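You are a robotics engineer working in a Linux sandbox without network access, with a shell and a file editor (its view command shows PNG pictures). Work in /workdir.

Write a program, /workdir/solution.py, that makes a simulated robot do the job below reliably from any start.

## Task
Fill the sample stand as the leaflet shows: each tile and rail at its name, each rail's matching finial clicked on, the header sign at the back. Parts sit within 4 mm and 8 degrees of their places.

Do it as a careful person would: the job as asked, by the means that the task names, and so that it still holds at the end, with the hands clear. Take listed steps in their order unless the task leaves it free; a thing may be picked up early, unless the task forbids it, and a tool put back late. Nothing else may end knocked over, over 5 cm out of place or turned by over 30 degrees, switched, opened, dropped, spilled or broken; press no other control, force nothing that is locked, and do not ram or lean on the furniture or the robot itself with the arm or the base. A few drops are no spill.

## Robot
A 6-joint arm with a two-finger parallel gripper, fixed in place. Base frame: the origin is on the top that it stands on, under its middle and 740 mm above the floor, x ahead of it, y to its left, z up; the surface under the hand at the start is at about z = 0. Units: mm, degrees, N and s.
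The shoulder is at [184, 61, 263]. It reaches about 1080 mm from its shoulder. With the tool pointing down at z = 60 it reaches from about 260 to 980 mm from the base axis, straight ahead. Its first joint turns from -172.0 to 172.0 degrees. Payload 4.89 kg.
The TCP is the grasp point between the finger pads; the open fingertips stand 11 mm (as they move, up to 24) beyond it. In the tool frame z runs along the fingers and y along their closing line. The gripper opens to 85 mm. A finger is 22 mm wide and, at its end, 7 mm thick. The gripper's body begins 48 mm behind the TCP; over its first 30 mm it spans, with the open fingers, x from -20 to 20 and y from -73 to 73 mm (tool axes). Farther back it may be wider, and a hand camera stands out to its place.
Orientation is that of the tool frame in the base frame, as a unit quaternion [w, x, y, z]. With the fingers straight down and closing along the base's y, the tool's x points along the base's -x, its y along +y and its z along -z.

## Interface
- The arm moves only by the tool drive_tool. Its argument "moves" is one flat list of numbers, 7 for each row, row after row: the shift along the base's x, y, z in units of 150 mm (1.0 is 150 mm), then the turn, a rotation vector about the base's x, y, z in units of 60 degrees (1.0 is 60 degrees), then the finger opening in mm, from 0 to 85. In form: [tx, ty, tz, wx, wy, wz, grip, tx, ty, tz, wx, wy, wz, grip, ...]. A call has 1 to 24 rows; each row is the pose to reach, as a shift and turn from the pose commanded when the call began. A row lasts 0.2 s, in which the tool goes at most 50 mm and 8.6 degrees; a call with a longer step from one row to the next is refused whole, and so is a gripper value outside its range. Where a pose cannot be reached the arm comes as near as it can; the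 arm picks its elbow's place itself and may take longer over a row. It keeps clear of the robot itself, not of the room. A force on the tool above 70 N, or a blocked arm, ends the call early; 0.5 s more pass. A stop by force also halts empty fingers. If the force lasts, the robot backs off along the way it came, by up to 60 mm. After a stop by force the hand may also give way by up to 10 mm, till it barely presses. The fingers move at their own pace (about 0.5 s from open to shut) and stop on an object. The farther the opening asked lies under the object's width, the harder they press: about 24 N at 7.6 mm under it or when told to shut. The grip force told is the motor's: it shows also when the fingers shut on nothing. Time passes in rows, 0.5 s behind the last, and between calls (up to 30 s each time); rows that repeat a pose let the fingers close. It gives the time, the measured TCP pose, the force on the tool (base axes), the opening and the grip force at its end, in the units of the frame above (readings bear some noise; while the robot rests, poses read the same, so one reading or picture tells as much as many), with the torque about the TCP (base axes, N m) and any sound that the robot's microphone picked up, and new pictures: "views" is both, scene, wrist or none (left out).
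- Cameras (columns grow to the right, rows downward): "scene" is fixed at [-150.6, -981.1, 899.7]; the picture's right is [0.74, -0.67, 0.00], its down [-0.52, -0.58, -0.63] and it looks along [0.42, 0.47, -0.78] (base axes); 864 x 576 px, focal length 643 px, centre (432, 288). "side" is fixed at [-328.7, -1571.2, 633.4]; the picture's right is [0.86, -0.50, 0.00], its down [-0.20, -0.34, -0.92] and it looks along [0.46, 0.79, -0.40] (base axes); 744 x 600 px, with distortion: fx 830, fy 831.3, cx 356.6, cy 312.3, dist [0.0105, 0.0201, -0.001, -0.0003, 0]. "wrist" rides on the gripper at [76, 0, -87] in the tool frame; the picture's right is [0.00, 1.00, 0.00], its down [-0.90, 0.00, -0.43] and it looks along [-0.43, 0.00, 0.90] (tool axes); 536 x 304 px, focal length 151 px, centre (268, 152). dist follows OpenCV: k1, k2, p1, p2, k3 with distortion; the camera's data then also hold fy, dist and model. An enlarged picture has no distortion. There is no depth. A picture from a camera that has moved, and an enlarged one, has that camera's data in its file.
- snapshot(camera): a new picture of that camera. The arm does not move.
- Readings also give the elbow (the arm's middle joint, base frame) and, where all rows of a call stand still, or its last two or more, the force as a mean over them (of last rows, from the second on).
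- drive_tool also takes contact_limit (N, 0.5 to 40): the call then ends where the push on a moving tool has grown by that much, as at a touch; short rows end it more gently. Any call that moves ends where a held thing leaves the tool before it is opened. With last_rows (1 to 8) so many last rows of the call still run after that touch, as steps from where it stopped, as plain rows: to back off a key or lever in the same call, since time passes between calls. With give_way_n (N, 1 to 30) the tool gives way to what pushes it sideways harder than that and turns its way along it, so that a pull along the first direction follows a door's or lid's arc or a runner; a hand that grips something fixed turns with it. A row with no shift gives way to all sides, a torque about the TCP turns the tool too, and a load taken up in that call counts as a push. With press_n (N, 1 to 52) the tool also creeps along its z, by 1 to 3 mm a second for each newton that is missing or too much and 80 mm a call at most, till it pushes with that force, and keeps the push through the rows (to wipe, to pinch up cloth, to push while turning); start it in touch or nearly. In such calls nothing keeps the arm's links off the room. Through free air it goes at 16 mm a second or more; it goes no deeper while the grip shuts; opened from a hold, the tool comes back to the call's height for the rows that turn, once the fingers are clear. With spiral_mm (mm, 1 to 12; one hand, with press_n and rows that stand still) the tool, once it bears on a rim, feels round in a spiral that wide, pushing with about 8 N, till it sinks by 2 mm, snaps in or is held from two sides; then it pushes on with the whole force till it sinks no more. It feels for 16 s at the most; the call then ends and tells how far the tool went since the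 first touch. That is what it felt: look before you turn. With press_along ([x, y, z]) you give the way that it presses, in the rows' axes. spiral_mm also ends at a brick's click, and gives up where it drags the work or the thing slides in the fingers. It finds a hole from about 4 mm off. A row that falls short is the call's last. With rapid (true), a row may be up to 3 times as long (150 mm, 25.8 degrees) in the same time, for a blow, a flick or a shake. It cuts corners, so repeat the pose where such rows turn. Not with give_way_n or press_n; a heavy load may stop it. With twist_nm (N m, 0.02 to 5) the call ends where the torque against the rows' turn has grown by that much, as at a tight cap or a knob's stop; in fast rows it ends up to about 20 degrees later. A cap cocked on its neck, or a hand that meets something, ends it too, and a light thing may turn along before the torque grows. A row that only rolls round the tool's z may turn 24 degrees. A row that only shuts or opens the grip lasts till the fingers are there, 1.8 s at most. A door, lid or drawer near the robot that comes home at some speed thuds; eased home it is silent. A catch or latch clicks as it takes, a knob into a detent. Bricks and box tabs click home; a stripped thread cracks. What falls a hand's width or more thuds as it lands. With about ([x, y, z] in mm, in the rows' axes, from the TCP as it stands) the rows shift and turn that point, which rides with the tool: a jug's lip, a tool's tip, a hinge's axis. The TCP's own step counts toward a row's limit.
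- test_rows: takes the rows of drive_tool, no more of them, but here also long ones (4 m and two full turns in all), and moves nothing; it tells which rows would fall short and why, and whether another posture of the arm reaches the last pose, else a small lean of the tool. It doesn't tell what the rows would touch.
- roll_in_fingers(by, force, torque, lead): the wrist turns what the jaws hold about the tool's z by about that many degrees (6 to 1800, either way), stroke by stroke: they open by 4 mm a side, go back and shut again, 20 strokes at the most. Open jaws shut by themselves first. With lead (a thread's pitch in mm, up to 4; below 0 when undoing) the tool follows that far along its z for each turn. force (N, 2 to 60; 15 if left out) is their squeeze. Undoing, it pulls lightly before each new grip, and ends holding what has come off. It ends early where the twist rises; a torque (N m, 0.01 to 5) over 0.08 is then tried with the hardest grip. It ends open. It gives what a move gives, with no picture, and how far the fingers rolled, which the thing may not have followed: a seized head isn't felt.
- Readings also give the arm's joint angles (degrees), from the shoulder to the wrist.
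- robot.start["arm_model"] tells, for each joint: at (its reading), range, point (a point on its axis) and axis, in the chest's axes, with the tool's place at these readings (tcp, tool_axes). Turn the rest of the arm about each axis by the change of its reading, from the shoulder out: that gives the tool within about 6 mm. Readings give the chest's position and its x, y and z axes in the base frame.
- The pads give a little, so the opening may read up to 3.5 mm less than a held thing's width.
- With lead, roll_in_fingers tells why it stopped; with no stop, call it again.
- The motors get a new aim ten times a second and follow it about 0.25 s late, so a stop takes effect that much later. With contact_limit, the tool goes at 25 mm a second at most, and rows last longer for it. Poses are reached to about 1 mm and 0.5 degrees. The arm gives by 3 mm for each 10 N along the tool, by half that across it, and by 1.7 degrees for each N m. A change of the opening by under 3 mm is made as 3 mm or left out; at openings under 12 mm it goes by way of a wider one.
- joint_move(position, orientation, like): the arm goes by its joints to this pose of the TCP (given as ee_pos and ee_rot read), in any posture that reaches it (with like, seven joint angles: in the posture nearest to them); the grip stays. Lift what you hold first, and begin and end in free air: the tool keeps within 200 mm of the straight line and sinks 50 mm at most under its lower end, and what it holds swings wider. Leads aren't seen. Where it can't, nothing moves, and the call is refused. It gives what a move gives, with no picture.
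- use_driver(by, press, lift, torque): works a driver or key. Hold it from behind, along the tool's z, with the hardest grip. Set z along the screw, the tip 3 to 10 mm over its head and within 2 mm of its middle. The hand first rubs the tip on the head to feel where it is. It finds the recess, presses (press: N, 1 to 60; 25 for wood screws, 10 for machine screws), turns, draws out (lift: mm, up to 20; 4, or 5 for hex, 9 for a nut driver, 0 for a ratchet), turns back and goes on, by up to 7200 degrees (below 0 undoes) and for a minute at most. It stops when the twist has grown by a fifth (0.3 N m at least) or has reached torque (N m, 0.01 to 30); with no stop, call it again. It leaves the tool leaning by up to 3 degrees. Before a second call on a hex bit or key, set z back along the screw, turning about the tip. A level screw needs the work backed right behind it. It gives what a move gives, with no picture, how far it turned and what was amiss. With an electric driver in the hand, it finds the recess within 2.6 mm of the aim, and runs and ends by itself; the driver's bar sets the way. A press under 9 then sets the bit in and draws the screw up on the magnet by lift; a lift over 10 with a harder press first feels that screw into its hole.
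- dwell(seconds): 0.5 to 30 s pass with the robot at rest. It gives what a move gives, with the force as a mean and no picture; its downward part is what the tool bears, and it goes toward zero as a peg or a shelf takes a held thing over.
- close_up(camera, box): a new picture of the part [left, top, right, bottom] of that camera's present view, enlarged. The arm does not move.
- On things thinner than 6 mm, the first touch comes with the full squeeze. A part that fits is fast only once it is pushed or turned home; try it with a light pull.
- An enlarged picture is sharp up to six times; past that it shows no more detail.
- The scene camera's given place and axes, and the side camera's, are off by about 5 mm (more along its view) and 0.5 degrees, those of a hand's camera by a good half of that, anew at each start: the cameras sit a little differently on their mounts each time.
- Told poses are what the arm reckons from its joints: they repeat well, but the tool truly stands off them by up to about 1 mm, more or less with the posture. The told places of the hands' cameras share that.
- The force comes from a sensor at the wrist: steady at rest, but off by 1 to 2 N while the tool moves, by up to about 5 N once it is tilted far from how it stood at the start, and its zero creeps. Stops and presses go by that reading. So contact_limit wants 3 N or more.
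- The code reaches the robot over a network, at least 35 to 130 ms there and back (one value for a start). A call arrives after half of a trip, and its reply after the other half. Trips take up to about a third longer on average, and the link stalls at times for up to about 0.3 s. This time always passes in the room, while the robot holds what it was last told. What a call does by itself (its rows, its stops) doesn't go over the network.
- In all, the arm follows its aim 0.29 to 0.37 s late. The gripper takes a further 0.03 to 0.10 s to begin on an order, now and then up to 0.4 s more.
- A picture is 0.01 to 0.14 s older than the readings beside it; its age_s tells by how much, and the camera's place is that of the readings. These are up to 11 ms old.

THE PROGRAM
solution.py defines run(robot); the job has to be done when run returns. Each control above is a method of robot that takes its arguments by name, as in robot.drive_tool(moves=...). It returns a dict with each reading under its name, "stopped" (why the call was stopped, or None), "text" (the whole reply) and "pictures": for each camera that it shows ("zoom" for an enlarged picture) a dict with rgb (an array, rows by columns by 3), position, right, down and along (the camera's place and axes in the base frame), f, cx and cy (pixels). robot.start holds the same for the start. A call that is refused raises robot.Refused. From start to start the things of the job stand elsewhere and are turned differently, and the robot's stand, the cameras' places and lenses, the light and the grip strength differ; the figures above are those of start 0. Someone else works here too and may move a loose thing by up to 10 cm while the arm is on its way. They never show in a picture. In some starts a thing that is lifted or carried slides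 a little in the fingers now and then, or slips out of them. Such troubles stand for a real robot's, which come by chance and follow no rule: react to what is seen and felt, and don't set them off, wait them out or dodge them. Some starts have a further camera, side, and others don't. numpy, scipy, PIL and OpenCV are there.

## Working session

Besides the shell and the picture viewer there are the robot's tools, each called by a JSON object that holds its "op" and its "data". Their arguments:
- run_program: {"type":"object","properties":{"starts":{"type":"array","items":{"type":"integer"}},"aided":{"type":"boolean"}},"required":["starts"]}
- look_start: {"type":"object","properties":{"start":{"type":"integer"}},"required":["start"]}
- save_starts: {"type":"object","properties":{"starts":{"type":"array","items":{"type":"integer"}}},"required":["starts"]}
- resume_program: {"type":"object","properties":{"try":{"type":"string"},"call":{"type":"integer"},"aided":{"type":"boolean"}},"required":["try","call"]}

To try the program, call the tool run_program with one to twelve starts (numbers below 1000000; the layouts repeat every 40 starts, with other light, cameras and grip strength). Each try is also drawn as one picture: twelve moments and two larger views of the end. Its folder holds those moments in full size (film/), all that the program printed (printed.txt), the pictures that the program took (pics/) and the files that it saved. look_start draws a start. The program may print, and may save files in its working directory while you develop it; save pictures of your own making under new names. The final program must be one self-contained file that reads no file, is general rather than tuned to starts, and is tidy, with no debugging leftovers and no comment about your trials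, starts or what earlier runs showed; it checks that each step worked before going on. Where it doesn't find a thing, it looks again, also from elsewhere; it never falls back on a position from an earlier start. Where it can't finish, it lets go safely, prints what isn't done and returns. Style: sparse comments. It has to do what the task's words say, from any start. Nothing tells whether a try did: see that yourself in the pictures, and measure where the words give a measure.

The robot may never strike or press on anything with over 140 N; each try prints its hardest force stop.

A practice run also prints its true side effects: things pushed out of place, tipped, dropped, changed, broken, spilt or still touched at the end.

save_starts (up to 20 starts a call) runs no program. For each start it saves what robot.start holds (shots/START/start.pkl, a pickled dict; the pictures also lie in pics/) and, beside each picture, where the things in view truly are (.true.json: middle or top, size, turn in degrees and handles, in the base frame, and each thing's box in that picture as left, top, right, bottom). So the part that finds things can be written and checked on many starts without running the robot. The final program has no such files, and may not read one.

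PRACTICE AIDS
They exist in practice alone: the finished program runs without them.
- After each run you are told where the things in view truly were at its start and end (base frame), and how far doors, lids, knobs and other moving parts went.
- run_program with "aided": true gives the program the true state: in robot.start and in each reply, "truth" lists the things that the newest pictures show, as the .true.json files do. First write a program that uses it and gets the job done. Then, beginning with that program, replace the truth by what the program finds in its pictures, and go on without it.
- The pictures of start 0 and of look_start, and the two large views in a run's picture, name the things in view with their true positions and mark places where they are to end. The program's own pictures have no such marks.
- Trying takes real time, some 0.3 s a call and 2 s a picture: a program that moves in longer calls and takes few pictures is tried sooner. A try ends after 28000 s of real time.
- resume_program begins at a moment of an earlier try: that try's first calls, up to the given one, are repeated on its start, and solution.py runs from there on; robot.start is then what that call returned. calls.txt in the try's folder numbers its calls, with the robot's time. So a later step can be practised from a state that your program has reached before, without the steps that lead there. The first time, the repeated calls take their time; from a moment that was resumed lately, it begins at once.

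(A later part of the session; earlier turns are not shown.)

```bash
cd /workdir; cat src/e_job.py
```

```text
# ---------------------------------------------------------------- handling

PAD = grid(np.arange(-10.5, 11), [0], -np.arange(.5, 30))
HOVER = 27
PATIENCE = 7200  # s


def pinches(shape):
    """Where a part can be held: a frame whose y is the closing line, the width there, and the bearing surface.

    That is given as its extent sideways, up and down, and the least area that the pads have to cover.
    """
    for side in (0, 90, 180, 270):
        across, up = (shape.height, shape.width) if side % 180 else (shape.width, shape.height)
        base = frame(shape.middle, (0, side, 0))
        for spin in range(0, 360, 15):
            if isinstance(shape, Plate) and spin % 180 == 0:
                yield base @ flat(0, 0, spin, up / 2 - 11), shape.thickness, (25, 11, 40, 200)
            elif isinstance(shape, Plate) and spin % 90 == 0 and across < 78:
                yield base @ flat(0, 0, spin, 12), across, (shape.thickness / 2, 15, 40, 15)
            elif shape is RAIL and side % 180 == 0:
                yield base @ flat(0, 0, spin, 26), shape.width, (2, 14, 40, 50)
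                yield base @ flat(0, 0, spin, 10), shape.width, (2, 30, 40, 50)
            elif shape is FINIAL and side % 180 == 0:
                yield base @ flat(0, 0, spin), shape.width, (3, 3, 3, 32)


def hugs(finial):
    """Pinches across both the ball and the collar, for a finial that lies too cramped for the others."""
    for heading in range(0, 360, 15):
        pinch = inv(finial.pose) @ flat(*finial.middle[:2], heading, finial.middle[2])
        extra = max(18.3 * abs(pinch[2, 1]) + 12 * norm(pinch[:2, 1]) - 13.5, 0)
        yield pinch @ frame((0, -np.sign(pinch[2, 1]) * extra / 2, 0)), FINIAL.width + extra, (3, 3, 3, 32)


def levelled(part):
    """The part's pose; a round one is spun about its axis until its y lies level."""
    pose = part.pose
    if isinstance(part.shape, Plate) or pose[2, 2] > .99:
        return pose
    return pose @ flat(0, 0, np.degrees(np.arctan2(-pose[2, 1], -pose[2, 0])))


def crowding(room, least, value):
    """The value with a cost for passing close by something; None with less than the least room."""
    return None if room < least else (5 * max(0, 6 - room) + 40 * max(0, 1 - room), value)


def awkwardness(shape, grip, up):
    """A cost for a grip that leans and lies off to the side of the part's middle, with up in the part's axes."""
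    lean = angle(up, -grip[:3, 2])
    return np.inf if lean > 62 else lean + lean ** 2 / 40 + norm(np.cross(up, grip[:3, 3] - shape.middle)) / 2


def seats(part):
    holder, place = part.seat
    return [Thing(part.name, part.shape, frame(place, spin * UP), holder) for spin in SPINS[part.shape]]


def berths(part):
    """Sockets in the part's board, where it can be put down for a better grip; the sign also fits on end."""
    if not part.berth:
        return []
    (board, place), shape = part.berth, part.shape
    poses = [frame(place, spin * UP) for spin in SPINS[shape]]
    if shape is SIGN:
        poses += [pose @ frame(shape.width / 2 * UP, (0, side, 0)) @ frame(-shape.middle)
                  for pose in poses for side in (90, -90)]
    return [Thing(part.name, shape, pose, board) for pose in poses]


def base_of(socket):
    return socket.holder.holder or socket.holder


def up_of(socket):
    return socket.holder.pose[:3, 2]


def height_over(socket, part):
    return (part.middle - socket.middle) @ up_of(socket)


def mouth_of(socket):
    """The middle of the socket's opening."""
    bottom = ((socket.hull - socket.middle) @ up_of(socket)).min()
    return socket.middle + (bottom + DEPTH[socket.shape]) * up_of(socket)


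def turn_between(socket, part):
    return norm(turn_of(inv(socket.pose) @ part.pose))


def tool_over(socket, held, height):
    return frame(height * up_of(socket)) @ socket.pose @ inv(held)


class Job(Bench):
    def __init__(self, robot):
        super().__init__(robot)
        self.surveyed, self.clicked = False, set()

    def is_home(self, part):
        return part.holder is part.seat[0] and (part.shape is not FINIAL or part in self.clicked)

    def placings(self, part, held, width, sockets):
        """The sockets in which the hand has room to put the part, the best first."""
        options = [(strain(tool_over(socket, held, 0)) + 20 * (part.shape is not FINIAL and socket.local[0, 0] < .99), socket)
                   for socket in sockets]

        def refine(socket):
            tool = tool_over(socket, held, 0)
            poses = [tool, tool_over(socket, held, DEPTH[part.shape] + 20), backed(tool, 30)]
            return crowding(self.room(poses, max(width + 7, 15), part), -2, socket)

        return (socket for _, socket in cheapest(options, refine))

    def grasps(self, part, sockets, margin):
        """Ways to take the part for these sockets: its pose in the hand, the width and the opening; the best first."""
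        part.pose = pose = levelled(part)
        ups = {tuple(socket.local[2, :3].round()) for socket in sockets}
        righting = part.shape is FINIAL and not sockets

        def prospect(grip, width):
            if righting:
                up = UP if pose[2, 2] > -.3 else np.array([-1., 0., 0.])
                return min(awkwardness(FINIAL, grip, up), 300) + 20 * (width - FINIAL.width)
            leans = [awkwardness(part.shape, grip, np.array(up)) for up in ups]
            return min(leans) + 60 * (width > 30) if sockets else -30 * (width > 30)

        options, choices = [], itertools.chain(pinches(part.shape), hugs(part) if righting else ())
        for (pinch, width, surface), slant in itertools.product(choices, range(-90, 91, 15)):
            grip = pinch @ hand((0, 0, 0), 0, slant)
            tool, cost = pose @ grip, awkwardness(part.shape, grip, pose[2, :3]) + prospect(grip, width)
            if cost < np.inf:
                cost += strain(tool) - norm(lean_of(tool)) + 60 * abs(tool[2, 1]) - pinch[2, 3] / 2
                options.append((cost, (pinch, slant, width, surface)))

        def refine(option):
            pinch, slant, width, (across, above, below, least) = option
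            bites = []
            for bite, shift in itertools.product((10, 6, 3, 1.5, 0, -3, -5, -7, -8.5), (0, 4, -4, 7, -7)):
                tip = hand((0, 0, 0), 0, slant) @ frame((shift, 0, bite))
                x, _, z = apply(tip, PAD).T
                if ((abs(x) < across) & (z < above) & (z > -below)).sum() >= least:
                    held = inv(backed(pinch @ tip, fingertip(width)))
                    bites += [(6 * (10 - bite) + 5 * abs(shift) - spare / 7, (held, width, min(width + spare, 85)))
                              for spare in (14, 7)]
            return next(cheapest(bites, fits), None)

        def fits(grasp):
            held, width, opening = grasp
            tool = pose @ inv(held)
            room = self.room([tool], width, part)
            if room >= margin:
                room = min(room, self.room([tool, backed(tool, 20), backed(tool, 40)], opening))
            return crowding(room, margin, grasp)

        return (grasp for _, grasp in cheapest(options, refine))

    def plan(self, part):
        """The sockets to take the part to (none: the bare table), the grasp for that, and the way to it."""
        arm, aims = self.arm, [seats(part)]
        if part.holder is None:
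            aims += [sockets for sockets in [berths(part)] if sockets] + [[]]
        elif part.local[2, 2] < .5:
            aims.append([socket for socket in berths(part) if socket.local[2, 2] > .5])
        for margin, sockets in itertools.product((.8, -2), aims):
            for held, width, opening in itertools.islice(self.grasps(part, sockets, margin), 60):
                tool = part.pose @ inv(held)
                ends = (tool_over(socket, held, 0) for socket in self.placings(part, held, width, sockets))
                if not sockets or any(map(arm.reaches, itertools.islice(ends, 4))):
                    if path := self.way_to(backed(tool, 40), opening, [tool]):
                        return sockets, (held, width, opening), path
        part.missed.append(part.middle)
        raise Trouble('there is no way to take it')

    def fetch(self, part, grasp, path):
        arm, (held, width, opening) = self.arm, grasp
        self.follow(path, opening)
        views = [arm.look(part.corners)]
        if part.holder:
            shown = fit(part, views, [1, 1.5, .4, .7, .3, .5], self.things)
        else:
            shown = fit(part, views, [1.5, 1.5, .3, .2, .2, 1], self.things, frame(part.middle))
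        if shown < .45:
            raise Trouble('it is not where it was')
        tool = part.pose @ inv(held)
        if not arm.move([backed(tool, 25), tool], touch=6) and norm((arm.pose - tool)[:3, 3]) < 3.5:
            arm.move([backed(arm.aim, fingertip(width) - fingertip(opening))])
        if not arm.stopped:
            arm.set_grip(0)
        if arm.grip or not (FINIAL.width if part.shape is FINIAL else width) - 3.6 < arm.opening < width + 2:
            part.missed += [part.middle] * bool(arm.opening < 1.5)
            arm.set_grip(opening)
            arm.move([backed(arm.aim, 45)])
            raise Trouble('the fingers did not get hold of it')
        arm.load, part.holder, part.local = part, arm, held

    def lift(self, part, opening):
        arm, start, width = self.arm, self.arm.aim, self.arm.opening
        self.clicked.discard(part)
        self.follow([raised(start, DEPTH[part.shape] + 6)])
        if abs(arm.opening - width) > 1.2:
            arm.move([start], touch=4)
            self.release(None, opening)
            raise Trouble('it slid to the fingertips')

    def sight(self, part, socket, reviewed):
        """Measure the held part and the socket in the same pictures.

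        False where the part is not to be seen, or the socket's base neither now nor in a review.
        """
        arm, base = self.arm, base_of(socket)
        points = np.vstack([part.corners, square(mouth_of(socket), 30)])
        views, former = [arm.look(points)], (base.pose, part.local)
        if fit(base, views, [1, 1, .4, .1, .1, .3], self.things) < .5:
            base.pose = former[0]
            if not reviewed:
                return False
        views += self.scene_view(base, points)
        if socket.holder is not base:
            fit(socket.holder, views, [.2, .2, .2, .7, .7, 0], self.things, socket.holder.pose @ frame((0, 0, 12)))
        axes = arm.pose @ frame((0, 0, fingertip(arm.opening) - 8))
        trials = [(fit(part, views, [1.5, .4, 2, .5, 2, .5], self.things, axes) + .04, part.local)]
        for slide in (0, 7, 14, 21) if trials[0][0] < .8 else ():
            part.pose = raised(arm.pose @ former[1], -slide)
            trials.append((fit(part, views, [4, .4, 4, 1, 7, 1], self.things, axes, jumps=2) - slide / 700, part.local))
        shown, part.local = max(trials, key=first)
        if shown < .45:
            part.local = former[1]
        return shown >= .45

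    def approach(self, part, sockets):
        """Bring the held part over the best of the sockets, and give that."""
        for socket in itertools.islice(self.placings(part, part.local, self.arm.opening, sockets), 20):
            over, home = (tool_over(socket, part.local, height) for height in (DEPTH[part.shape] + HOVER, 0))
            if path := self.way_to(over, self.arm.opening, [home]):
                self.follow(path)
                return socket
        raise Trouble('there is no way to its place')

    def insert(self, part, sockets):
        arm, depth = self.arm, DEPTH[part.shape]
        misses, reviewed = 0, False
        for _ in range(9):
            socket = self.approach(part, sockets)
            if not self.sight(part, socket, reviewed):
                self.review(base_of(socket))
                reviewed = True
                continue
            change = inv(arm.pose) @ tool_over(socket, part.local, depth + HOVER)
            if norm(change[:3, 3]) > 4 or norm(turn_of(change)) > 3:
                continue
            snaps = arm.snaps
            if part.shape is SIGN and socket.local[2, 2] > .5:
                self.sink_by_corner(part, socket, (0, 0, 1, -1)[misses % 4])
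            else:
                self.sink(part, socket)
            if height_over(socket, part) >= 5:
                self.sight(part, socket, reviewed)
            if height_over(socket, part) < 5 and (part.shape is not FINIAL or self.click(socket, snaps)):
                return self.leave(part, socket)
            misses, reviewed = misses + 1, False
            self.follow([frame((depth + HOVER - height_over(socket, part)) * up_of(socket)) @ arm.aim])
        raise Trouble('it does not go in')

    def sink(self, part, socket):
        arm, depth = self.arm, DEPTH[part.shape]
        over, home = (tool_over(socket, part.local, height) for height in (depth + 8, -5))
        arm.move([over, home], touch=5)
        if 5 < height_over(socket, part) < depth + 2:
            arm.move([home], touch=9)
        if depth - 6 < height_over(socket, part) < depth + 2:
            arm.feel(-up_of(socket))

    def sink_by_corner(self, part, socket, aside):
        """Dip one corner of the sign in, slide it to the slot's end, and let the other one down."""
        arm, corner = self.arm, frame((SIGN.width / 2, 0, 0))

        def tool_at(along, across, height, tilt):
            return socket.pose @ corner @ frame((along, across, height), (0, tilt, 0)) @ inv(part.local @ corner)

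        if arm.move([tool_at(-3, aside, 24, 3), tool_at(-3, aside, 11, 3)], touch=5):
            arm.move([tool_at(3, aside, 11, 3)], step=.8, touch=3.5)
            along = (inv(socket.pose @ corner) @ part.pose @ corner)[0, 3]
            if not arm.move([tool_at(along - .3, aside, 9, 1), tool_at(along - .6, aside, 5, 0)], touch=6):
                return
            arm.move([tool_at(along - .6, aside, -5, 0)], touch=5)

    def click(self, socket, snaps):
        """Press the held finial down until it is heard to snap, or bears far more than that takes."""
        arm, start = self.arm, self.arm.aim
        for push in range(7, 27, 3):
            if arm.snaps == snaps:
                arm.move([frame(-push * up_of(socket)) @ start], step=3)
            if arm.snaps > snaps or arm.force @ up_of(socket) > 32:
                self.clicked.add(arm.load)
                break
            if norm(arm.force) > 40:
                break
        arm.move([start])
        return arm.load in self.clicked

    def leave(self, part, socket):
        self.release(socket.holder)
        view = self.review(base_of(socket), 0, 45) if part.shape is SIGN else self.arm.look(part.corners)
        if not self.sits(part, socket, [view]):
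            raise Trouble('it does not sit in its socket')

    def release(self, holder, opening=15):
        self.arm.let_go(holder)
        self.arm.set_grip(max(self.arm.opening + 7, opening))
        self.follow([backed(self.arm.aim, 40)])

    def sits(self, part, socket, views):
        """Whether the views, or in doubt closer ones, show the part in the socket; if so, that is its place now."""
        trial = Thing(part.name, part.shape, socket.local, socket.holder)
        others = [thing for thing in self.things if thing is not part]
        spread = np.array([.5, .5, 1.2, 1.5, 1.5, .4 * isinstance(part.shape, Plate)])
        axes = frame(mouth_of(socket), turn_of(socket.holder.pose))
        surplus = fit(trial, views, spread, others, axes) - .5
        if -.25 < surplus < 0:
            trial.local = socket.local
            surplus = fit(trial, self.close_views(trial), spread + [.5, .5, 0, 0, 0, 0], others, axes) - .4
        height = height_over(socket, trial)
        if surplus < 0 or height > 3.5:
            return False
        self.place(part, raised(trial.local, -height), trial.holder)
        return True

    def oddness(self, view, points):
        """How unlike the bare table the view looks at each point."""
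        beside = apply(self.stand.pose, STAND.patches[(STAND.patches[:, 3:] == TABLE).all(1), :3])
        beside = beside[view.sees(beside + UP, self.things)]
        table = np.median(tones(view.sample(view.project(beside))), 0) if len(beside) else tones(TABLE)
        pixels = view.project(points)
        return np.minimum(off_colour(tones(view.sample(pixels)), table) + ~view.within(pixels), 1)

    def bare_spots(self):
        """Places on the table with nothing on or near them, each with a cost."""
        arm, centre = self.arm, self.stand.middle * [1, 1, 0]
        views = [arm.view(arm.cameras['scene'], 'scene'), arm.look(square(centre, 450), 'scene')]
        spots = centre + grid(np.arange(-400, 401, 40), np.arange(-400, 401, 40), [0])
        around = spots[:, None] + grid(np.arange(-100, 101, 10), np.arange(-100, 101, 10), [0])
        odd = np.min([self.oddness(view, around) for view in views], 0).max(1)
        others = [thing for thing in self.things if thing is not arm.load]
        crowded = 140 - np.min([gap(apply(inv(thing.pose), spots), thing.shape.solids) for thing in others], 0)
        off_reach = np.maximum(abs(norm((spots - SHOULDER)[:, :2]) - 560) - 110, 0)
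        costs = 300 * odd + 2 * np.maximum(crowded, 0) + off_reach + (norm(spots - centre) + norm(spots - arm.load.middle)) / 10
        return [(-1000 * merit, spot) for spot, merit in peaks(spots, -costs / 1000, 4, 70)]

    def lay_down(self, part):
        """Put the held part on the bare table: as flat as the hand allows, but a finial on its foot or else its side."""
        arm, options = self.arm, []
        for (cost, spot), heading, lean in itertools.product(self.bare_spots(), range(0, 360, 30), range(-45, 46, 15)):
            tool = hand(spot, heading, lean)
            tool = raised(tool, 1 - self.swept([tool], arm.opening, True)[:, 2].min())
            pose = tool @ part.local
            if part.shape is FINIAL:
                cost += np.interp(angle(pose[:3, 2], UP), [0, 45, 85, 110, 132, 180], [0, 350, 120, 300, 240, 350])
            options.append((cost + strain(tool) / 2 + 4 * apply(pose, part.shape.middle)[2], tool))

        def next_hand(tool):
            """A cost for taking the part up again from the side of its top."""
            pose = tool @ part.local
            x, y, z = pose[:3, 2]
            again = hand(apply(pose, part.shape.middle), np.degrees(np.arctan2(y, x)), -45 * (z < .8))
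            room = self.room([backed(again, 50), backed(again, 90)], 41, part)
            return min(strain(again), 150) + 8 * np.clip(18 - room, 0, 25), tool

        for _, tool in itertools.islice(cheapest(options, next_hand), 40):
            if path := self.way_to(raised(tool, 30), arm.opening, [tool]):
                self.follow(path)
                arm.move([raised(tool, -3)], touch=4)
                return self.release(None)
        raise Trouble('there is nowhere to put it down')

    def transfer(self, part):
        """Move the part once: to its seat, or where no grasp allows that, to its berth or the bare table.

        A finial that already sits on its rail is only pressed.
        """
        sockets, grasp, path = self.plan(part)
        perched = part.holder is part.seat[0]
        try:
            self.fetch(part, grasp, path)
            if perched:
                self.click(sockets[0], self.arm.snaps)
                return self.leave(part, sockets[0])
            self.lift(part, grasp[2])
            if sockets:
                self.insert(part, sockets)
        finally:
            if self.arm.load:
                self.lay_down(part)

    def recheck(self, part):
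        """After a mishap, see where the holders stand and whether the part sits in one of them."""
        self.lose(part)
        for sockets in (seats(part), berths(part)):
            if sockets and part.local is not None and norm(sockets[0].middle - part.middle) < 160:
                socket = min(sockets, key=lambda socket: turn_between(socket, part))
                if self.sits(part, socket, [self.review(base_of(socket), 0, 45)]):
                    return

    def mount(self, part):
        mishap = False
        for _ in range(12):
            try:
                if mishap:
                    self.recheck(part)
                mishap = False
                if self.is_home(part) or self.arm.clock > PATIENCE:
                    return
                if part.holder is None and not self.find(part):
                    return print(f'{part.name}: it is not to be found')
                for socket in seats(part) + berths(part):
                    if norm(socket.middle - part.middle) < 3 and turn_between(socket, part) < 9:
                        part.attach(socket.holder)
                if not self.is_home(part):
                    self.transfer(part)
            except (Trouble, self.arm.robot.Refused) as trouble:
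                print(f'{part.name}: {trouble}')
                mishap = True
                if self.arm.load:
                    raise

    def inspect(self):
        """Check from two sides that all that was mounted still sits in its seat; a finial speaks for its rail."""
        views, bearing = [self.review(self.stand, turn, 45) for turn in (40, -20)], []
        for part in filter(self.is_home, reversed(self.parts)):
            socket = min(seats(part), key=lambda socket: turn_between(socket, part))
            if part in bearing or self.sits(part, socket, views):
                bearing.append(part.holder)
            else:
                self.recheck(part)

    def do(self):
        self.survey()
        self.surveyed = True
        for _ in range(3):
            for part in self.parts:
                if part.shape is not FINIAL or self.is_home(part.seat[0]):
                    self.mount(part)
            self.inspect()
            if all(map(self.is_home, self.parts)):
                return

    def stand_clear(self):
        """Set down whatever is still held, right where it is, and lift the hand away."""
        arm = self.arm
        if arm.load:
            arm.move([raised(arm.aim, 15 - arm.aim[2, 3])], touch=4)
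            self.release(None)
        arm.move(self.way_up(arm.aim, 200, arm.opening) or [at_least(arm.aim, 200)])


def run(robot):
    job = Job(robot)
    for step in (job.do, job.stand_clear):
        try:
            step()
        except Exception as trouble:
            print(f'Given up: {trouble}')
    left = [part.name for part in job.parts if not job.is_home(part)] if job.surveyed else ['all parts']
    print('Not in place: ' + ', '.join(left) if left else 'The stand is filled.')
```

```bash
cd /workdir; cat dev/hooks.py; cat dev/lib.py; cat dev/tr.sh dev/show.py dev/build.sh; cat dev/t_sits.py; cat /tmp/an.py; ls runs | tail -20
```

```text
# ======== development hooks
import pickle, time, traceback, sys
np.set_printoptions(precision=2, suppress=True, linewidth=170)
LOG, T0 = [], time.time()
STATE = {}
def _desc(p): return f'{p[:3,3]} yaw {yaw_of(p):.1f} up {np.degrees(np.arcsin(np.clip(p[:2,2],-1,1)))} {p[2,2]:.2f}'
def say(*a): print(f"[{STATE.get('clock',0):.0f}]", *a)
def _shape(s): return [k for k, x in globals().items() if x is s][0]
def _truth(name):
    words = name.split()
    for t in STATE.get('truth') or []:
        if all(w in t['name'] for w in words): return f"TRUE {t['centre']} yaw {t['yaw']} tilt {t['tilt']}"
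_fit = fit
def fit(thing, views, spread, others=(), axes=None, mount_spread=None, jumps=1):
    before, mb = thing.pose, views[0].mount.pose
    s = _fit(thing, views, spread, others, axes, mount_spread, jumps)
    caller = sys._getframe(1).f_code.co_name
    if not (caller == 'examine') and not (caller == 'trials') and caller not in ('ball_guesses', 'guesses'):
        d = inv(before) @ thing.pose
        m = f' mount {views[0].mount.pose[:3,3]} {turn_of(views[0].mount.pose)}' if mount_spread is not None else ''
        say(f' fit {caller} {thing.name} v{[v.index for v in views]} {s:.2f} d{d[:3,3]} {turn_of(d)}{m}')
        for v in views:
            LOG[v.index]['fits'].append((thing.name, _shape(thing.shape), thing.pose, v.mount.pose))
    return s
_view = Arm.view
def view(self, picture, camera):
    v = _view(self, picture, camera); v.index = len(LOG)
    job = STATE.get('job')
    LOG.append(dict(picture={k: picture[k] for k in ('f', 'cx', 'cy')}, jpg=cv2.imencode('.png', np.asarray(picture['rgb']))[1], told=v.told, mount=v.mount.pose, tool=v.tool, opening=v.opening, camera=camera, fits=[], who=sys._getframe(2).f_code.co_name,
        things=[(t.name, _shape(t.shape), t.pose) for t in job.things] if job else [], clock=STATE.get('clock'), truth=STATE.get('truth')))
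    return v
Arm.view = view
_read = Arm.read
def read(self, reply):
    _read(self, reply); STATE['clock'] = reply.get('clock', 0); STATE['text'] = ' | '.join(l for l in reply.get('text','').splitlines() if l.split(':')[0] not in ('clock','ee_pos','ee_rot','force','moment','opening','finger_force','joint angles','elbow','chest position','chest axes'))[:400]; STATE['truth'] = reply.get('truth') or STATE.get('truth'); STATE['q'] = reply.get('joint angles')
    if self.stopped: say('  stop:', self.stopped[:60], self.pose[:3, 3], 'F', self.force, 'o', self.opening)
    if reply.get('heard'): say('  HEARD', reply['heard'], 'F', self.force)
Arm.read = read
def _wrap(cls, name, show=None):
    f = getattr(cls, name)
    def g(self, *a, **k):
        r = f(self, *a, **k)
        if show: show(self, r, *a, **k)
        return r
    setattr(cls, name, g)
_wrap(Bench, 'confirm', lambda s, r, b, *a: say('located', b.name, r, _desc(b.pose)))
_wrap(Arm, 'feel', lambda s, r, d: say('FEEL', s.pose[:3, 3], s.force, STATE['text'][STATE['text'].find('the tool went'):][:70]))
_wrap(Bench, 'calibrate', lambda s, r: say('calibrated', r, _desc(s.stand.pose), 'white', s.white))
def _survey(s, r):
    say('named', [f'{p.name} {p.local[:2, 3].round()} {p.tone - s.white}' for p in s.parts[:10]])
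    if PEEK:
        s.overlook(s.parts[0].middle, 200, s.ahead + 180, 45); s.arm.look(s.parts[0].corners)
_wrap(Bench, 'survey', _survey)
PEEK = False
DROPS = []
LATE = False
PATIENCE = 2600
#SETTINGS
_approach = Job.approach
def approach(self, part, sockets):
    rnd = STATE.setdefault('rnd', np.random.default_rng(int(abs(self.stand.pose[0, 3]) * 1e4)))
    if 'drops' not in STATE:
        STATE['drops'] = []
        for kind in DROPS:
            names = [p.name for p in self.parts if kind in p.name]
            STATE['drops'].append(names[rnd.integers(len(names))])
    if part.name in STATE['drops']:
        STATE['drops'].remove(part.name)
        follow = self.follow
        def cut(path, opening=None):
            self.follow = follow
            poses = subdivide([self.arm.aim] + path, 20, 6)
            follow(poses if LATE else poses[:1 + rnd.integers(len(poses))])
            say('FORCED DROP', part.name, part.middle)
            load, self.arm.load = self.arm.load, None
            self.arm.set_grip(self.arm.opening + 8); self.arm.drive([self.arm.aim] * 3)
            self.arm.load = load
            self.arm.let_go(None)
            raise Trouble('it slipped out of the fingers (forced)')
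        self.follow = cut
    return _approach(self, part, sockets)
Job.approach = approach
def _scan(s, r, part, centre, half):
    LOG[-1]['earlier'] = [(v.index, [(t.name, _shape(t.shape), t.pose) for t in th]) for v, th in s.earlier]
    LOG[-1]['scan'] = (part.name, _shape(part.shape), part.tone, centre, half)
    say('scan', part.name, len(LOG) - 1, centre, half, _truth(part.name), *[f'\n     {m:.2f} {apply(p, part.shape.middle)} {p[:3,2]}' for m, p in STATE['guesses'][:5]], '\n     kept', len(r))
_wrap(Bench, 'scan', _scan)
_wrap(Search, 'guesses', lambda s, r, *a: STATE.update(guesses=r))
_wrap(Search, 'merit', lambda s, r, *a: STATE.update(merit=round(r, 2)))
_wrap(Job, 'sink', lambda s, r, p, k: say('sunk to', round(height_over(k, p), 1)))
_wrap(Job, 'sink_by_corner', lambda s, r, p, k, a: say('sunk to', _desc(inv(k.pose) @ p.pose)))
_ball = ball_guesses
def ball_guesses(*a):
    STATE['guesses'] = _ball(*a); return STATE['guesses']
_wrap(Bench, 'go_round', lambda s, r, *a: STATE.update(views=r))
def _exam(s, r, p):
    for e in LOG[-3:]:
        e['fits'].append((p.name, _shape(p.shape), p.pose, e['mount']))
    LOG[-1]['earlier'] = [(v.index, [(t.name, _shape(t.shape), t.pose) for t in th]) for v, th in s.earlier]
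    LOG[-1]['scan'] = (p.name, _shape(p.shape), p.tone, p.middle, 20)
    say('examine', p.name, round(r, 2), len(LOG) - 1, 'merit', STATE.pop('merit', None), 'sup', round(support(p, STATE['views'], s.things), 2), p.middle, p.pose[:3, 2], _truth(p.name))
_wrap(Bench, 'examine', _exam)
def _plan(s, r, p):
    tool = p.pose @ inv(r[1][0])
    say('plan', p.name, 'to', r[0][0].holder.name if r[0] else 'table', 'width', r[1][1:], 'tcp in part', inv(r[1][0])[:3, 3], inv(r[1][0])[:3, 2], 'lean', lean_of(tool), 'roll', round(roll_of(tool)), 'room', round(s.room([tool], r[1][1], p), 1))
_wrap(Job, 'plan', _plan)
_wrap(Job, 'fetch', lambda s, r, p, *a: say('fetched', p.name, 'o', s.arm.opening))
_wrap(Job, 'sight', lambda s, r, p, k, v: say('sight', p.name, r, 'over seat', _desc(inv(k.pose) @ p.pose), 'lean', lean_of(s.arm.aim), 'roll', round(roll_of(s.arm.aim))))
_wrap(Job, 'sits', lambda s, r, p, k, v: say('sits', p.name, k.holder.name, r, _desc(inv(k.pose) @ p.pose) if r else '', _truth(p.name)))
_wrap(Job, 'lay_down', lambda s, r, p: say('laid down', p.name, p.middle, p.pose[:3, 2]))
def _traced(name):
    f = getattr(Job, name)
    def g(self):
        try: return f(self)
        except Trouble: raise
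        except Exception:
            print(traceback.format_exc()); raise
    setattr(Job, name, g)
_traced('do'); _traced('stand_clear')
_init = Job.__init__
def init(self, robot):
    _init(self, robot); STATE['job'] = self
Job.__init__ = init
_run = run
def run(robot):
    import io, contextlib
    out = io.StringIO()
    with contextlib.redirect_stdout(out):
        try:
            _run(robot)
        except Exception:
            print(traceback.format_exc())
        say('END real', round(time.time() - T0), 'cpu', round(time.process_time()))
    open('trace.txt', 'w').write(out.getvalue())
    pickle.dump(LOG, open('log.pkl', 'wb'))
    print('\n'.join(l[:160] for l in out.getvalue().splitlines() if not l.startswith(('[', '     ')) or 'END' in l))
import sys,pickle,json,glob,time
exec(''.join(open(f).read() for f in sorted(glob.glob('/workdir/src/*.py'))))
from PIL import Image
np.set_printoptions(precision=2,suppress=True,linewidth=160)
def overlay(view,things,scale=2,others=(),label=''):
    im=cv2.resize(np.clip(view.rgb,0,255).astype(np.uint8),None,fx=scale,fy=scale,interpolation=cv2.INTER_CUBIC)
    for t in things:
        tr=Trace(t.shape,t.pose,view,[o for o in others if o is not t and o.name!=t.name])
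        if not len(tr.points): continue
        for p,h in zip(tr.pixels,tr.hits()):
            cv2.circle(im,tuple(int(v) for v in np.rint(((p+.5)*scale-.5)*16)),14,(0,255,0) if h else (255,0,0),-1,cv2.LINE_AA,4)
    cv2.putText(im,str(label),(5,18),0,.6,(255,255,0),2)
    return im
def mont(ims,name='/tmp/o.png',cols=2):
    H=max(i.shape[0] for i in ims);W=max(i.shape[1] for i in ims)
    M=np.zeros((H*((len(ims)+cols-1)//cols),W*cols,3),np.uint8)
    for k,i in enumerate(ims): M[(k//cols)*H:(k//cols)*H+i.shape[0],(k%cols)*W:(k%cols)*W+i.shape[1]]=i
    Image.fromarray(M).save(name)
def desc(p): return f'{p[:3,3]} yaw {yaw_of(p):.2f} up {np.degrees(p[:2,2])}'
def load(run):
    return pickle.load(open(folder(run)+'/log.pkl','rb'))
def folder(run):
    run=str(run)
    if ':' in run:
        a,b=run.split(':'); return f'/workdir/runs/{int(a):03d}_start{b}'
    return glob.glob(f'/workdir/runs/{int(run):03d}_*')[0]
def getview(e):
    return View(dict(e['picture'],rgb=cv2.imdecode(e['jpg'],1)),e['told'],Thing(e['camera'],None,e['mount'].copy()),e['tool'],e['opening'])
def getthings(e): return [Thing(n,globals()[s],p) for n,s,p in e['things']]
#!/bin/bash
# dev/tr.sh RUN:START FROM TO [width]  -- trace without fits between two clock times
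d=/workdir/runs/$(printf %03d ${1%:*})_start${1#*:}
awk -v a=$2 -v b=$3 '/^\[[0-9]+\]/{t=substr($1,2)+0} t>=a&&t<=b' $d/trace.txt | grep -v "^\[[0-9]*\]  fit" | grep -v "^     " | sed 's/stopped in row//; s/the force on the tool changed by as much a*/touch/; s/  */ /g' | cut -c1-${4:-170}
exec(open('/workdir/dev/lib.py').read())
L=load(sys.argv[1]); ims=[]; width=int(sys.argv[2])
for i in map(int,sys.argv[3:]):
    e=L[i]; v=getview(e); fits={n:Thing(n,globals()[s],p) for n,s,p,m in e['fits']}
    if e['fits']: v.mount.pose=e['fits'][-1][3]
    others=[fits.get(t.name,t) for t in getthings(e)]
    ims.append(overlay(v,fits.values(),min(width/v.size[0],width*.6/v.size[1]),others,f"{i} {e['who']}"))
mont(ims,cols=max(1,1700//width))
#!/bin/bash
cd /workdir; cat src/*.py > solution.py; [ "$1" = final ] || sed "s/^#SETTINGS/$1/" dev/hooks.py >> solution.py; python3 -c "import solution" && wc -l solution.py
exec(open('/workdir/dev/lib.py').read())
import re as _re
NAMES=['header sign']+[f'{c} tile' for c in ENAMELS]+[f'{m} rail' for m in METALS]
SEAT=dict(zip(NAMES,[SIGN_SEAT]+TILE_SEATS+RAIL_SEATS))
def true_of(e,name):
    for t in e['truth'] or []:
        if all(w in t['name'] for w in name.split()): return np.array(t['centre'])
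def cases(f):
    L=pickle.load(open(f+'/log.pkl','rb')); tr=open(f+'/trace.txt').read()
    white=np.array(_re.findall(r'calibrated True.*white \[(.*?)\]',tr)[0].split(),float)
    named=_re.findall(r"named (.*)",tr)[0]
    tone={n:np.array(t.split(),float)+white for n,t in _re.findall(r"'(\w+ \w+) \[.*?\] \[(.*?)\]'",named)}
    berth={n:np.array(t.split(),float) for n,t in _re.findall(r"'(\w+ \w+) \[(.*?)\] \[.*?\]'",named)}
    for m,rgb in METALS.items(): tone[m+' finial']=tones(rgb)+white
    lines=tr.splitlines(); groups=[]
    for i,l in enumerate(lines):
        m=_re.search(r'fit sits (\w+ \w+) v\[(.*?)\]',l)
        if not m: continue
        nxt=next(x for x in lines[i:] if _re.search(r'\] sits ',x))
        idx=[int(k) for k in m[2].split(',')]; name=m[1]
        hold=_re.search(r'\] sits \w+ \w+ (.*?) (True|False)',nxt)[1]
        t=_re.search(r'TRUE \[(.*?)\] yaw \S+ tilt (\d+)',nxt)
        groups.append((idx,name,hold,t,'real'))
    seen=set()
    for idx,name,hold,t,_ in list(groups):
        if hold=='stand' and tuple(idx) not in seen and L[idx[0]]['who']=='review':
            seen.add(tuple(idx))
            there={n for n,s,p in L[idx[0]]['things'] if norm(p[:2,3]-apply([q for a,b,q in L[idx[0]]['things'] if a=='stand'][0],SEAT.get(n,(9e3,0,0)))[:2])<30}
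            groups+=[(idx,n,'stand',None,'empty') for n in NAMES if n not in there and n!=name]
    for idx,name,hold,t,kind in groups:
        e=L[idx[-1]]; things=getthings(e); fits={n:p for k in idx for n,s,p,m in L[k]['fits']}
        by={x.name:x for x in things}
        for n in ('stand','tile board','rail board'):
            if n in fits: by[n].pose=fits[n]
        if hold not in by: continue
        shape={'sign':SIGN,'tile':TILE,'rail':RAIL,'finial':FINIAL}[name.split()[1]]
        place=SEAT[name] if hold=='stand' else FINIAL_SEAT if shape is FINIAL else (*berth[name],11)
        sock=Thing(name,shape,by[hold].pose@frame(place))
        if kind=='real' and shape is SIGN and abs(fits[name][2,2])<.5: sock.pose=fits[name]
        if kind=='real':
            if not t: continue
            c=np.array(t[1].split(','),float); mid=sock.middle-(UP*2.5 if shape is FINIAL else UP*-5 if shape is RAIL else 0)
            label=norm(c-mid)<4.5
        else: label=False
        yield dict(run=f[-12:],idx=idx,name=name,hold=hold,label=label,kind=kind,views=[getview(L[k]) for k in idx],others=[x for x in things if x.name!=name],sock=sock,tone=tone[name],white=white,holder=by[hold])
if __name__=='__main__':
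    out=[]
    for f in sys.argv[2:]:
        try:
            for c in cases(f):
                s=c['sock']; trial=Thing(s.name,s.shape,s.pose.copy())
                spread=np.array([.5,.5,1.2,1.5,1.5,.4*isinstance(s.shape,Plate)])+(np.array([.5,.5,0,0,0,0]) if len(c['idx'])==3 else 0)
                up=c['holder'].pose[:3,2]; mouth=s.middle+(((s.hull-s.middle)@up).min()+DEPTH[s.shape])*up
                sup=fit(trial,c['views'],spread,c['others'],frame(mouth,turn_of(c['holder'].pose)))
                pts=apply(trial.pose,s.shape.core)
                bare,cov=(hits(c['holder'],c['views'],c['others']+x) for x in ([],[trial]))
                found=[tones(v.sample(v.project(pts)))[v.sees(pts,c['others'])] for v in c['views']]
                out.append({**{k:c[k] for k in ('run','idx','name','hold','label','kind','tone','white')},'sup':sup,'hid':len(bare)-len(cov),'thr':bare.sum()-cov.sum(),'base':cov.mean() if len(cov) else 0,'found':found,'tilt':angle(trial.pose[:3,2],s.pose[:3,2]),'shift':trial.middle-s.middle})
        except Exception as ex: print(f,repr(ex))
    pickle.dump(out,open(sys.argv[1],'wb'))
exec(open('/workdir/dev/lib.py').read())
D=pickle.load(open('/tmp/s0.pkl','rb'))+pickle.load(open('/tmp/s1.pkl','rb'))
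print(len(D),sum(d['label'] for d in D))
for d in D:
    f=np.vstack(d['found']); d['n']=len(f)
    d['off']=off_colour(np.median(f,0),d['tone']) if len(f) else np.nan
    d['t']=d['thr']/(d['hid']+3); d['k']=d['name'].split()[1]
P=lambda a:np.round(np.nanpercentile(a,[0,1,5,50,95,99,100]),2) if len(a) else None
for name in sorted({d['k'] for d in D}):
    for lab in (True,False):
        S=[d for d in D if d['k']==name and d['label']==lab and 'board' not in d['hold']]
        if S: print(f'{name:7}',lab,len(S),'sup',P([d['sup'] for d in S]),'t',P([d['t'] for d in S]),'hid',np.percentile([d['hid'] for d in S],[0,5,50]))
show=lambda d:print(d['run'],d['idx'],d['name'],d['hold'],d['kind'],*[f"{k} {d[k]:.2f}" for k in ('sup','t','off','tilt')],d['hid'])
print('false but supported')
for d in D:
    if not d['label'] and d['sup']>(.38 if len(d['idx'])==3 else .48) and d['t']<.75: show(d)
print('true but weak')
for d in D:
    if d['label'] and d['sup']-d['t']<.1: show(d)
print('====')
D=[d for d in D if '017_' not in d['run'] and '014_start79' not in d['run']]
for n in (1,2,3):
  for name in sorted({d['k'] for d in D}):
    for lab in (True,False):
        S=[d for d in D if d['k']==name and d['label']==lab and len(d['idx'])==n]
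        if S: print(n,f'{name:7}',lab,len(S),'sup',P([d['sup'] for d in S]),'margin',P([d['sup']-d['t'] for d in S]))
for d in D:
    if 'board' in d['hold']: print(d['label'],end=' '); show(d)
021_start96
022_start77
023_start77
024_start77
025_start108
025_start117
025_start73
025_start77
026_start157
026_start80
026_start81
026_start82
026_start83
026_start84
026_start85
026_start86
026_start87
026_start88
026_start89
026_start91
```

```bash
cd /workdir; grep -n "scene_view\|calibrated\|located" runs/026_start81/trace.txt | cut -c1-200 | head -40; echo; grep -n "scene_view\|calibrated\|located" runs/026_start84/trace.txt | cut -c1-200 | head -40
```

```text
1:[23] located stand True [ 521.89 -301.9     0.  ] yaw -179.8 up [ 0. -0.] 1.00
2:[23]  fit scene_view stand v[5] 0.50 d[-5.59  1.49 -4.23] [-0.02  0.02 -0.33]
3:[31] located tile board False [ 210.71 -398.33   -0.4 ] yaw 0.2 up [-0.05  0.09] 1.00
4:[31] located rail board True [ 236.39 -321.43    0.  ] yaw 179.8 up [0. 0.] 1.00
5:[31] located leaflet True [ 267.82 -454.71    0.  ] yaw -175.0 up [ 0. -0.] 1.00
6:[64] located tile board True [ 825.58 -319.5     0.  ] yaw -179.8 up [ 0. -0.] 1.00
12:[111]  fit scene_view stand v[21] 0.39 d[-7.1   2.32 -3.95] [-0.07  0.05 -0.17]
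13:[111] calibrated True [ 520.28 -300.97    0.05] yaw -179.9 up [0.01 0.09] 1.00 white [0.02 0.2  0.2 ]
39:[174]  fit scene_view stand v[28] 0.39 d[-6.92  1.94 -3.76] [-0.1  -0.01 -0.16]
46:[182]  fit scene_view stand v[30] 0.50 d[-7.18  2.16 -3.9 ] [-0.09  0.06 -0.17]
139:[531]  fit scene_view stand v[56] 0.39 d[-7.01  2.   -4.11] [-0.1   0.04 -0.15]
156:[571]  fit scene_view stand v[60] 0.38 d[-6.83  1.79 -3.34] [-0.17  0.   -0.08]
167:[596]  fit scene_view stand v[64] 0.53 d[-7.14  2.29 -4.45] [-0.1   0.02 -0.16]
175:[617]  fit scene_view stand v[66] 0.66 d[-7.22  2.4  -4.51] [-0.09  0.03 -0.2 ]
179:[624]  fit scene_view stand v[68] 0.56 d[-7.16  2.63 -4.49] [-0.1   0.   -0.19]
187:[646]  fit scene_view stand v[70] 0.66 d[-7.01  2.26 -4.54] [-0.1  -0.01 -0.22]
191:[652]  fit scene_view stand v[72] 0.56 d[-6.98  2.49 -4.53] [-0.1   0.03 -0.21]
199:[674]  fit scene_view stand v[74] 0.61 d[-6.94  2.49 -4.25] [-0.12  0.02 -0.23]
203:[680]  fit scene_view stand v[76] 0.54 d[-7.05  2.27 -4.19] [-0.11  0.03 -0.21]
211:[701]  fit scene_view stand v[78] 0.60 d[-6.89  2.6  -4.19] [-0.1  -0.01 -0.18]
215:[709]  fit scene_view stand v[80] 0.52 d[-6.95  2.14 -4.1 ] [-0.12  0.01 -0.17]
223:[716]  fit scene_view stand v[82] 0.43 d[-6.73  2.51 -3.54] [-0.1   0.16 -0.25]
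230:[720]  fit scene_view stand v[84] 0.54 d[-7.15  2.31 -4.33] [-0.12 -0.01 -0.16]
234:[727]  fit scene_view stand v[86] 0.43 d[-7.19  2.51 -4.03] [-0.12  0.06 -0.18]
241:[732]  fit scene_view stand v[88] 0.48 d[-7.06  2.19 -3.87] [-0.17  0.06 -0.15]
245:[739]  fit scene_view stand v[90] 0.43 d[-7.04  2.48 -3.44] [-0.12  0.12 -0.18]
252:[744]  fit scene_view stand v[92] 0.48 d[-6.78  2.15 -4.11] [-0.15 -0.01 -0.15]
256:[751]  fit scene_view stand v[94] 0.43 d[-7.15  2.34 -3.86] [-0.13  0.08 -0.19]
263:[756]  fit scene_view stand v[96] 0.43 d[-6.99  2.31 -3.81] [-0.16  0.01 -0.12]
292:[869]  fit scene_view stand v[107] 0.56 d[-7.1   2.2  -4.25] [-0.11 -0.01 -0.24]
300:[891]  fit scene_view stand v[109] 0.66 d[-7.03  2.51 -4.36] [-0.12 -0.   -0.22]
304:[897]  fit scene_view stand v[111] 0.58 d[-7.09  2.53 -4.49] [-0.11 -0.04 -0.18]
316:[919]  fit scene_view stand v[113] 0.65 d[-7.14  2.57 -4.54] [-0.1  -0.05 -0.23]
320:[926]  fit scene_view stand v[115] 0.56 d[-7.31  2.46 -4.58] [-0.12 -0.05 -0.2 ]
328:[947]  fit scene_view stand v[117] 0.66 d[-6.92  2.17 -4.46] [-0.13 -0.02 -0.21]
332:[953]  fit scene_view stand v[119] 0.55 d[-7.09  2.28 -4.34] [-0.12 -0.06 -0.19]
336:[958]  fit scene_view stand v[121] 0.51 d[-7.1   2.08 -4.15] [-0.14 -0.02 -0.18]
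343:[963]  fit scene_view stand v[123] 0.59 d[-7.1   2.33 -4.11] [-0.11 -0.03 -0.21]
347:[969]  fit scene_view stand v[125] 0.50 d[-7.08  2.14 -4.03] [-0.16 -0.05 -0.17]
354:[973]  fit scene_view stand v[127] 0.58 d[-6.86  2.33 -4.  ] [-0.14 -0.03 -0.16]

1:[23] located stand True [ 490.73 -320.85    0.  ] yaw -177.6 up [ 0. -0.] 1.00
2:[23]  fit scene_view stand v[5] 0.99 d[-0.16 -0.18  7.92] [ 0.06 -0.76  0.02]
3:[31] located tile board True [ 800.22 -322.98    0.  ] yaw 179.6 up [0. 0.] 1.00
4:[31] located rail board True [ 231.71 -316.87    0.  ] yaw -179.5 up [ 0. -0.] 1.00
5:[31] located leaflet True [ 197.97 -463.38    0.  ] yaw -176.2 up [ 0. -0.] 1.00
11:[83]  fit scene_view stand v[15] 0.70 d[ 5.65 -0.98 -0.44] [ 0.02  0.39 -0.35]
12:[83] calibrated True [ 516.01 -321.09   -0.09] yaw -177.0 up [-0.08  0.05] 1.00 white [-0.03  0.05  0.15]
14:[97] located tile board True [ 825.33 -320.65    0.  ] yaw -179.7 up [ 0. -0.] 1.00
302:[1186]  fit scene_view stand v[102] 0.68 d[ 5.64 -1.17 -0.03] [-0.06  0.36 -0.43]
313:[1210]  fit scene_view stand v[106] 0.62 d[ 5.85 -1.38 -0.21] [ 0.03  0.41 -0.37]
321:[1231]  fit scene_view stand v[108] 0.62 d[ 5.71 -1.36 -0.06] [ 0.03  0.38 -0.39]
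325:[1236]  fit scene_view stand v[110] 0.63 d[ 6.12 -1.21 -0.2 ] [ 0.01  0.39 -0.37]
333:[1258]  fit scene_view stand v[112] 0.59 d[ 5.46 -1.55  0.27] [ 0.01  0.29 -0.42]
337:[1264]  fit scene_view stand v[114] 0.62 d[ 2.69 -1.25  0.09] [ 0.04  0.28 -0.44]
345:[1285]  fit scene_view stand v[116] 0.59 d[ 5.9  -1.26 -0.31] [ 0.05  0.4  -0.37]
349:[1292]  fit scene_view stand v[118] 0.64 d[ 5.92 -1.09 -0.07] [ 0.04  0.36 -0.38]
357:[1313]  fit scene_view stand v[120] 0.62 d[ 6.13 -1.32 -0.24] [ 0.05  0.36 -0.37]
361:[1320]  fit scene_view stand v[122] 0.63 d[ 5.86 -1.39 -0.32] [ 0.04  0.37 -0.39]
368:[1324]  fit scene_view stand v[124] 0.55 d[-4.23 -1.21 -0.01] [ 0.04  0.23 -0.46]
372:[1330]  fit scene_view stand v[126] 0.64 d[ 5.94 -1.4   0.03] [ 0.06  0.37 -0.38]
379:[1335]  fit scene_view stand v[128] 0.57 d[-3.89 -1.11 -0.1 ] [ 0.04  0.29 -0.44]
383:[1342]  fit scene_view stand v[130] 0.63 d[ 5.84 -1.4   0.04] [ 0.05  0.36 -0.37]
390:[1346]  fit scene_view stand v[132] 0.55 d[-4.36 -1.37  0.24] [ 0.04  0.13 -0.49]
394:[1353]  fit scene_view stand v[134] 0.64 d[ 6.03 -1.39 -0.07] [ 0.05  0.38 -0.38]
401:[1357]  fit scene_view stand v[136] 0.56 d[-2.24 -0.92 -0.42] [ 0.09  0.33 -0.38]
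405:[1364]  fit scene_view stand v[138] 0.64 d[ 6.03 -1.44 -0.02] [ 0.06  0.38 -0.37]
412:[1368]  fit scene_view stand v[140] 0.61 d[ 2.71 -1.32  0.11] [ 0.07  0.24 -0.42]
441:[1480]  fit scene_view stand v[151] 0.63 d[ 5.51 -1.52  0.25] [ 0.03  0.3  -0.4 ]
447:[1483]  fit scene_view stand v[153] 0.61 d[ 5.86 -1.35 -0.04] [ 0.07  0.35 -0.37]
451:[1489]  fit scene_view stand v[155] 0.62 d[ 2.95 -1.79  0.57] [ 0.02  0.2  -0.46]
459:[1493]  fit scene_view stand v[157] 0.64 d[ 6.06 -1.16  0.17] [ 0.04  0.36 -0.39]
463:[1498]  fit scene_view stand v[159] 0.63 d[ 6.01 -1.16  0.15] [ 0.05  0.35 -0.36]
471:[1519]  fit scene_view stand v[161] 0.59 d[ 2.76 -1.53  0.16] [ 0.05  0.23 -0.47]
475:[1525]  fit scene_view stand v[163] 0.63 d[ 2.66 -1.34  0.34] [ 0.03  0.23 -0.45]
482:[1529]  fit scene_view stand v[165] 0.62 d[ 5.63 -1.16 -0.05] [ 0.06  0.37 -0.38]
486:[1535]  fit scene_view stand v[167] 0.62 d[ 5.84 -1.42  0.07] [ 0.04  0.37 -0.38]
494:[1556]  fit scene_view stand v[169] 0.62 d[ 5.89 -1.31  0.02] [ 0.07  0.36 -0.39]
498:[1564]  fit scene_view stand v[171] 0.63 d[ 5.89 -1.49  0.07] [ 0.05  0.36 -0.39]
502:[1568]  fit scene_view stand v[173] 0.64 d[ 5.9  -1.42  0.24] [ 0.05  0.36 -0.39]
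510:[1589]  fit scene_view stand v[175] 0.55 d[-1.65 -1.46  0.33] [ 0.03  0.13 -0.51]
```

```bash
cd /workdir; for r in runs/020_* runs/021_* runs/025_* runs/026_*; do echo -n "$r: "; grep "fit scene_view" $r/trace.txt | sed 's/.*v\[[0-9]*\] //' | awk '{printf "%s ", $1}' | cut -c1-130; echo; done
```

```text
runs/020_start50: 0.99 0.99 0.98 0.98 0.98 0.97 0.97 0.98 0.98 0.98 0.96 0.96 0.94 0.92 0.88 0.92 

runs/020_start56: 0.97 0.97 0.72 0.88 0.86 0.93 0.91 0.88 0.87 0.84 0.92 0.87 0.83 0.85 0.80 

runs/020_start57: 0.99 0.99 0.96 0.98 0.98 0.97 0.97 0.97 0.97 0.96 0.94 0.93 0.95 0.93 0.89 0.94 

runs/020_start60: 0.98 0.98 0.98 0.97 0.99 0.98 0.97 0.97 0.97 0.96 0.96 0.97 0.96 0.98 0.95 0.87 0.91 0.91 

runs/020_start67: 0.99 0.98 0.90 0.88 0.94 0.95 0.85 0.89 0.89 0.89 0.89 0.86 0.86 0.88 0.77 

runs/020_start79: 0.99 0.99 0.98 0.98 0.98 0.98 0.99 0.98 0.98 0.98 0.98 0.96 0.91 0.96 0.93 

runs/021_start68: 0.99 0.99 0.97 0.98 0.97 0.98 0.98 0.97 0.98 0.97 0.95 0.95 0.94 0.87 0.91 0.93 

runs/021_start69: 0.99 0.99 0.97 0.98 0.95 0.95 0.98 0.96 0.97 0.96 0.94 0.92 0.90 0.90 0.91 

runs/021_start70: 0.98 0.99 0.96 0.98 0.98 0.98 0.97 0.95 0.96 0.95 0.97 0.96 0.88 0.92 0.90 

runs/021_start71: 0.95 0.96 0.96 0.96 0.97 0.97 0.98 0.94 0.95 0.93 0.90 0.91 0.86 0.88 0.91 

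runs/021_start72: 0.99 0.99 0.97 0.98 0.98 0.98 0.98 0.98 0.98 0.96 0.96 0.96 0.85 0.90 0.88 

runs/021_start73: 0.99 0.98 0.97 0.96 0.98 0.98 0.98 0.98 0.96 0.97 0.93 0.96 0.95 0.92 0.95 0.95 0.94 0.93 0.93 0.93 0.93 0.95 0.92 0.90 0.73 0.90 

runs/021_start77: 0.98 0.97 0.96 0.97 0.98 0.98 0.98 0.96 0.97 0.97 0.91 0.93 0.90 0.94 

runs/021_start78: 0.99 0.99 0.98 0.99 0.98 0.96 0.98 0.98 0.97 0.98 0.97 0.96 0.97 0.97 0.94 

runs/021_start90: 0.98 0.98 0.98 0.99 0.98 0.97 0.98 0.97 0.96 0.96 0.95 0.96 0.86 0.94 0.95 

runs/021_start96: 0.99 0.98 0.94 0.97 0.94 0.93 0.96 0.95 0.93 0.93 0.89 0.84 0.85 0.85 0.71 

runs/025_start108: 0.98 0.99 0.97 0.96 0.98 0.96 0.98 0.97 0.93 0.92 0.95 0.95 0.92 0.93 

runs/025_start117: 0.99 0.99 0.98 0.98 0.98 0.98 0.98 0.98 0.98 0.97 0.96 0.95 0.96 0.94 0.88 0.93 

runs/025_start73: 0.99 0.98 0.97 0.98 0.97 0.98 0.98 0.97 0.98 0.94 0.96 0.96 0.95 0.96 

runs/025_start77: 0.98 0.97 0.96 0.98 0.98 0.98 0.97 0.97 0.95 0.96 0.91 0.94 0.92 0.91 

runs/026_start157: 0.99 0.99 0.97 0.96 0.97 0.98 0.97 0.97 0.97 0.94 0.93 0.88 0.91 0.91 0.93 

runs/026_start80: 0.99 0.99 0.99 0.98 0.98 0.98 0.98 0.97 0.96 0.93 0.93 0.93 0.97 0.96 

runs/026_start81: 0.50 0.39 0.39 0.50 0.39 0.38 0.53 0.66 0.56 0.66 0.56 0.61 0.54 0.60 0.52 0.43 0.54 0.43 0.48 0.43 0.48 0.43 0.43 0.56 0.66 0.58 

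runs/026_start82: 0.99 0.99 0.96 0.98 0.98 0.98 0.98 0.98 0.95 0.97 0.95 0.95 0.93 0.89 0.94 

runs/026_start83: 0.99 0.99 0.97 0.98 0.96 0.97 0.97 0.95 0.96 0.96 0.89 0.93 0.93 

runs/026_start84: 0.99 0.70 0.68 0.62 0.62 0.63 0.59 0.62 0.59 0.64 0.62 0.63 0.55 0.64 0.57 0.63 0.55 0.64 0.56 0.64 0.61 0.63 0.61 0.62 0.64 0.63 

runs/026_start85: 0.99 0.99 0.98 0.98 0.98 0.97 0.99 0.98 0.98 0.97 0.98 0.98 0.95 0.97 0.96 

runs/026_start86: 0.99 0.98 0.97 0.97 0.97 0.97 0.97 0.98 0.95 0.93 0.96 0.95 0.90 0.92 0.87 

runs/026_start87: 0.99 0.99 0.98 0.97 0.98 0.98 0.97 0.98 0.98 0.97 0.96 0.96 0.97 0.96 0.86 0.91 0.92 

runs/026_start88: 0.97 0.97 0.54 0.98 0.98 0.97 0.98 0.97 0.96 0.97 0.95 0.94 0.94 0.94 0.93 

runs/026_start89: 0.97 0.99 0.97 0.97 0.96 0.98 0.96 0.95 0.96 0.95 0.93 0.92 0.93 0.91 0.94 

runs/026_start91: 0.99 0.99 0.97 0.97 0.96 0.96 0.97 0.96 0.95 0.94 0.92 0.92 0.84 0.92 0.91 
```

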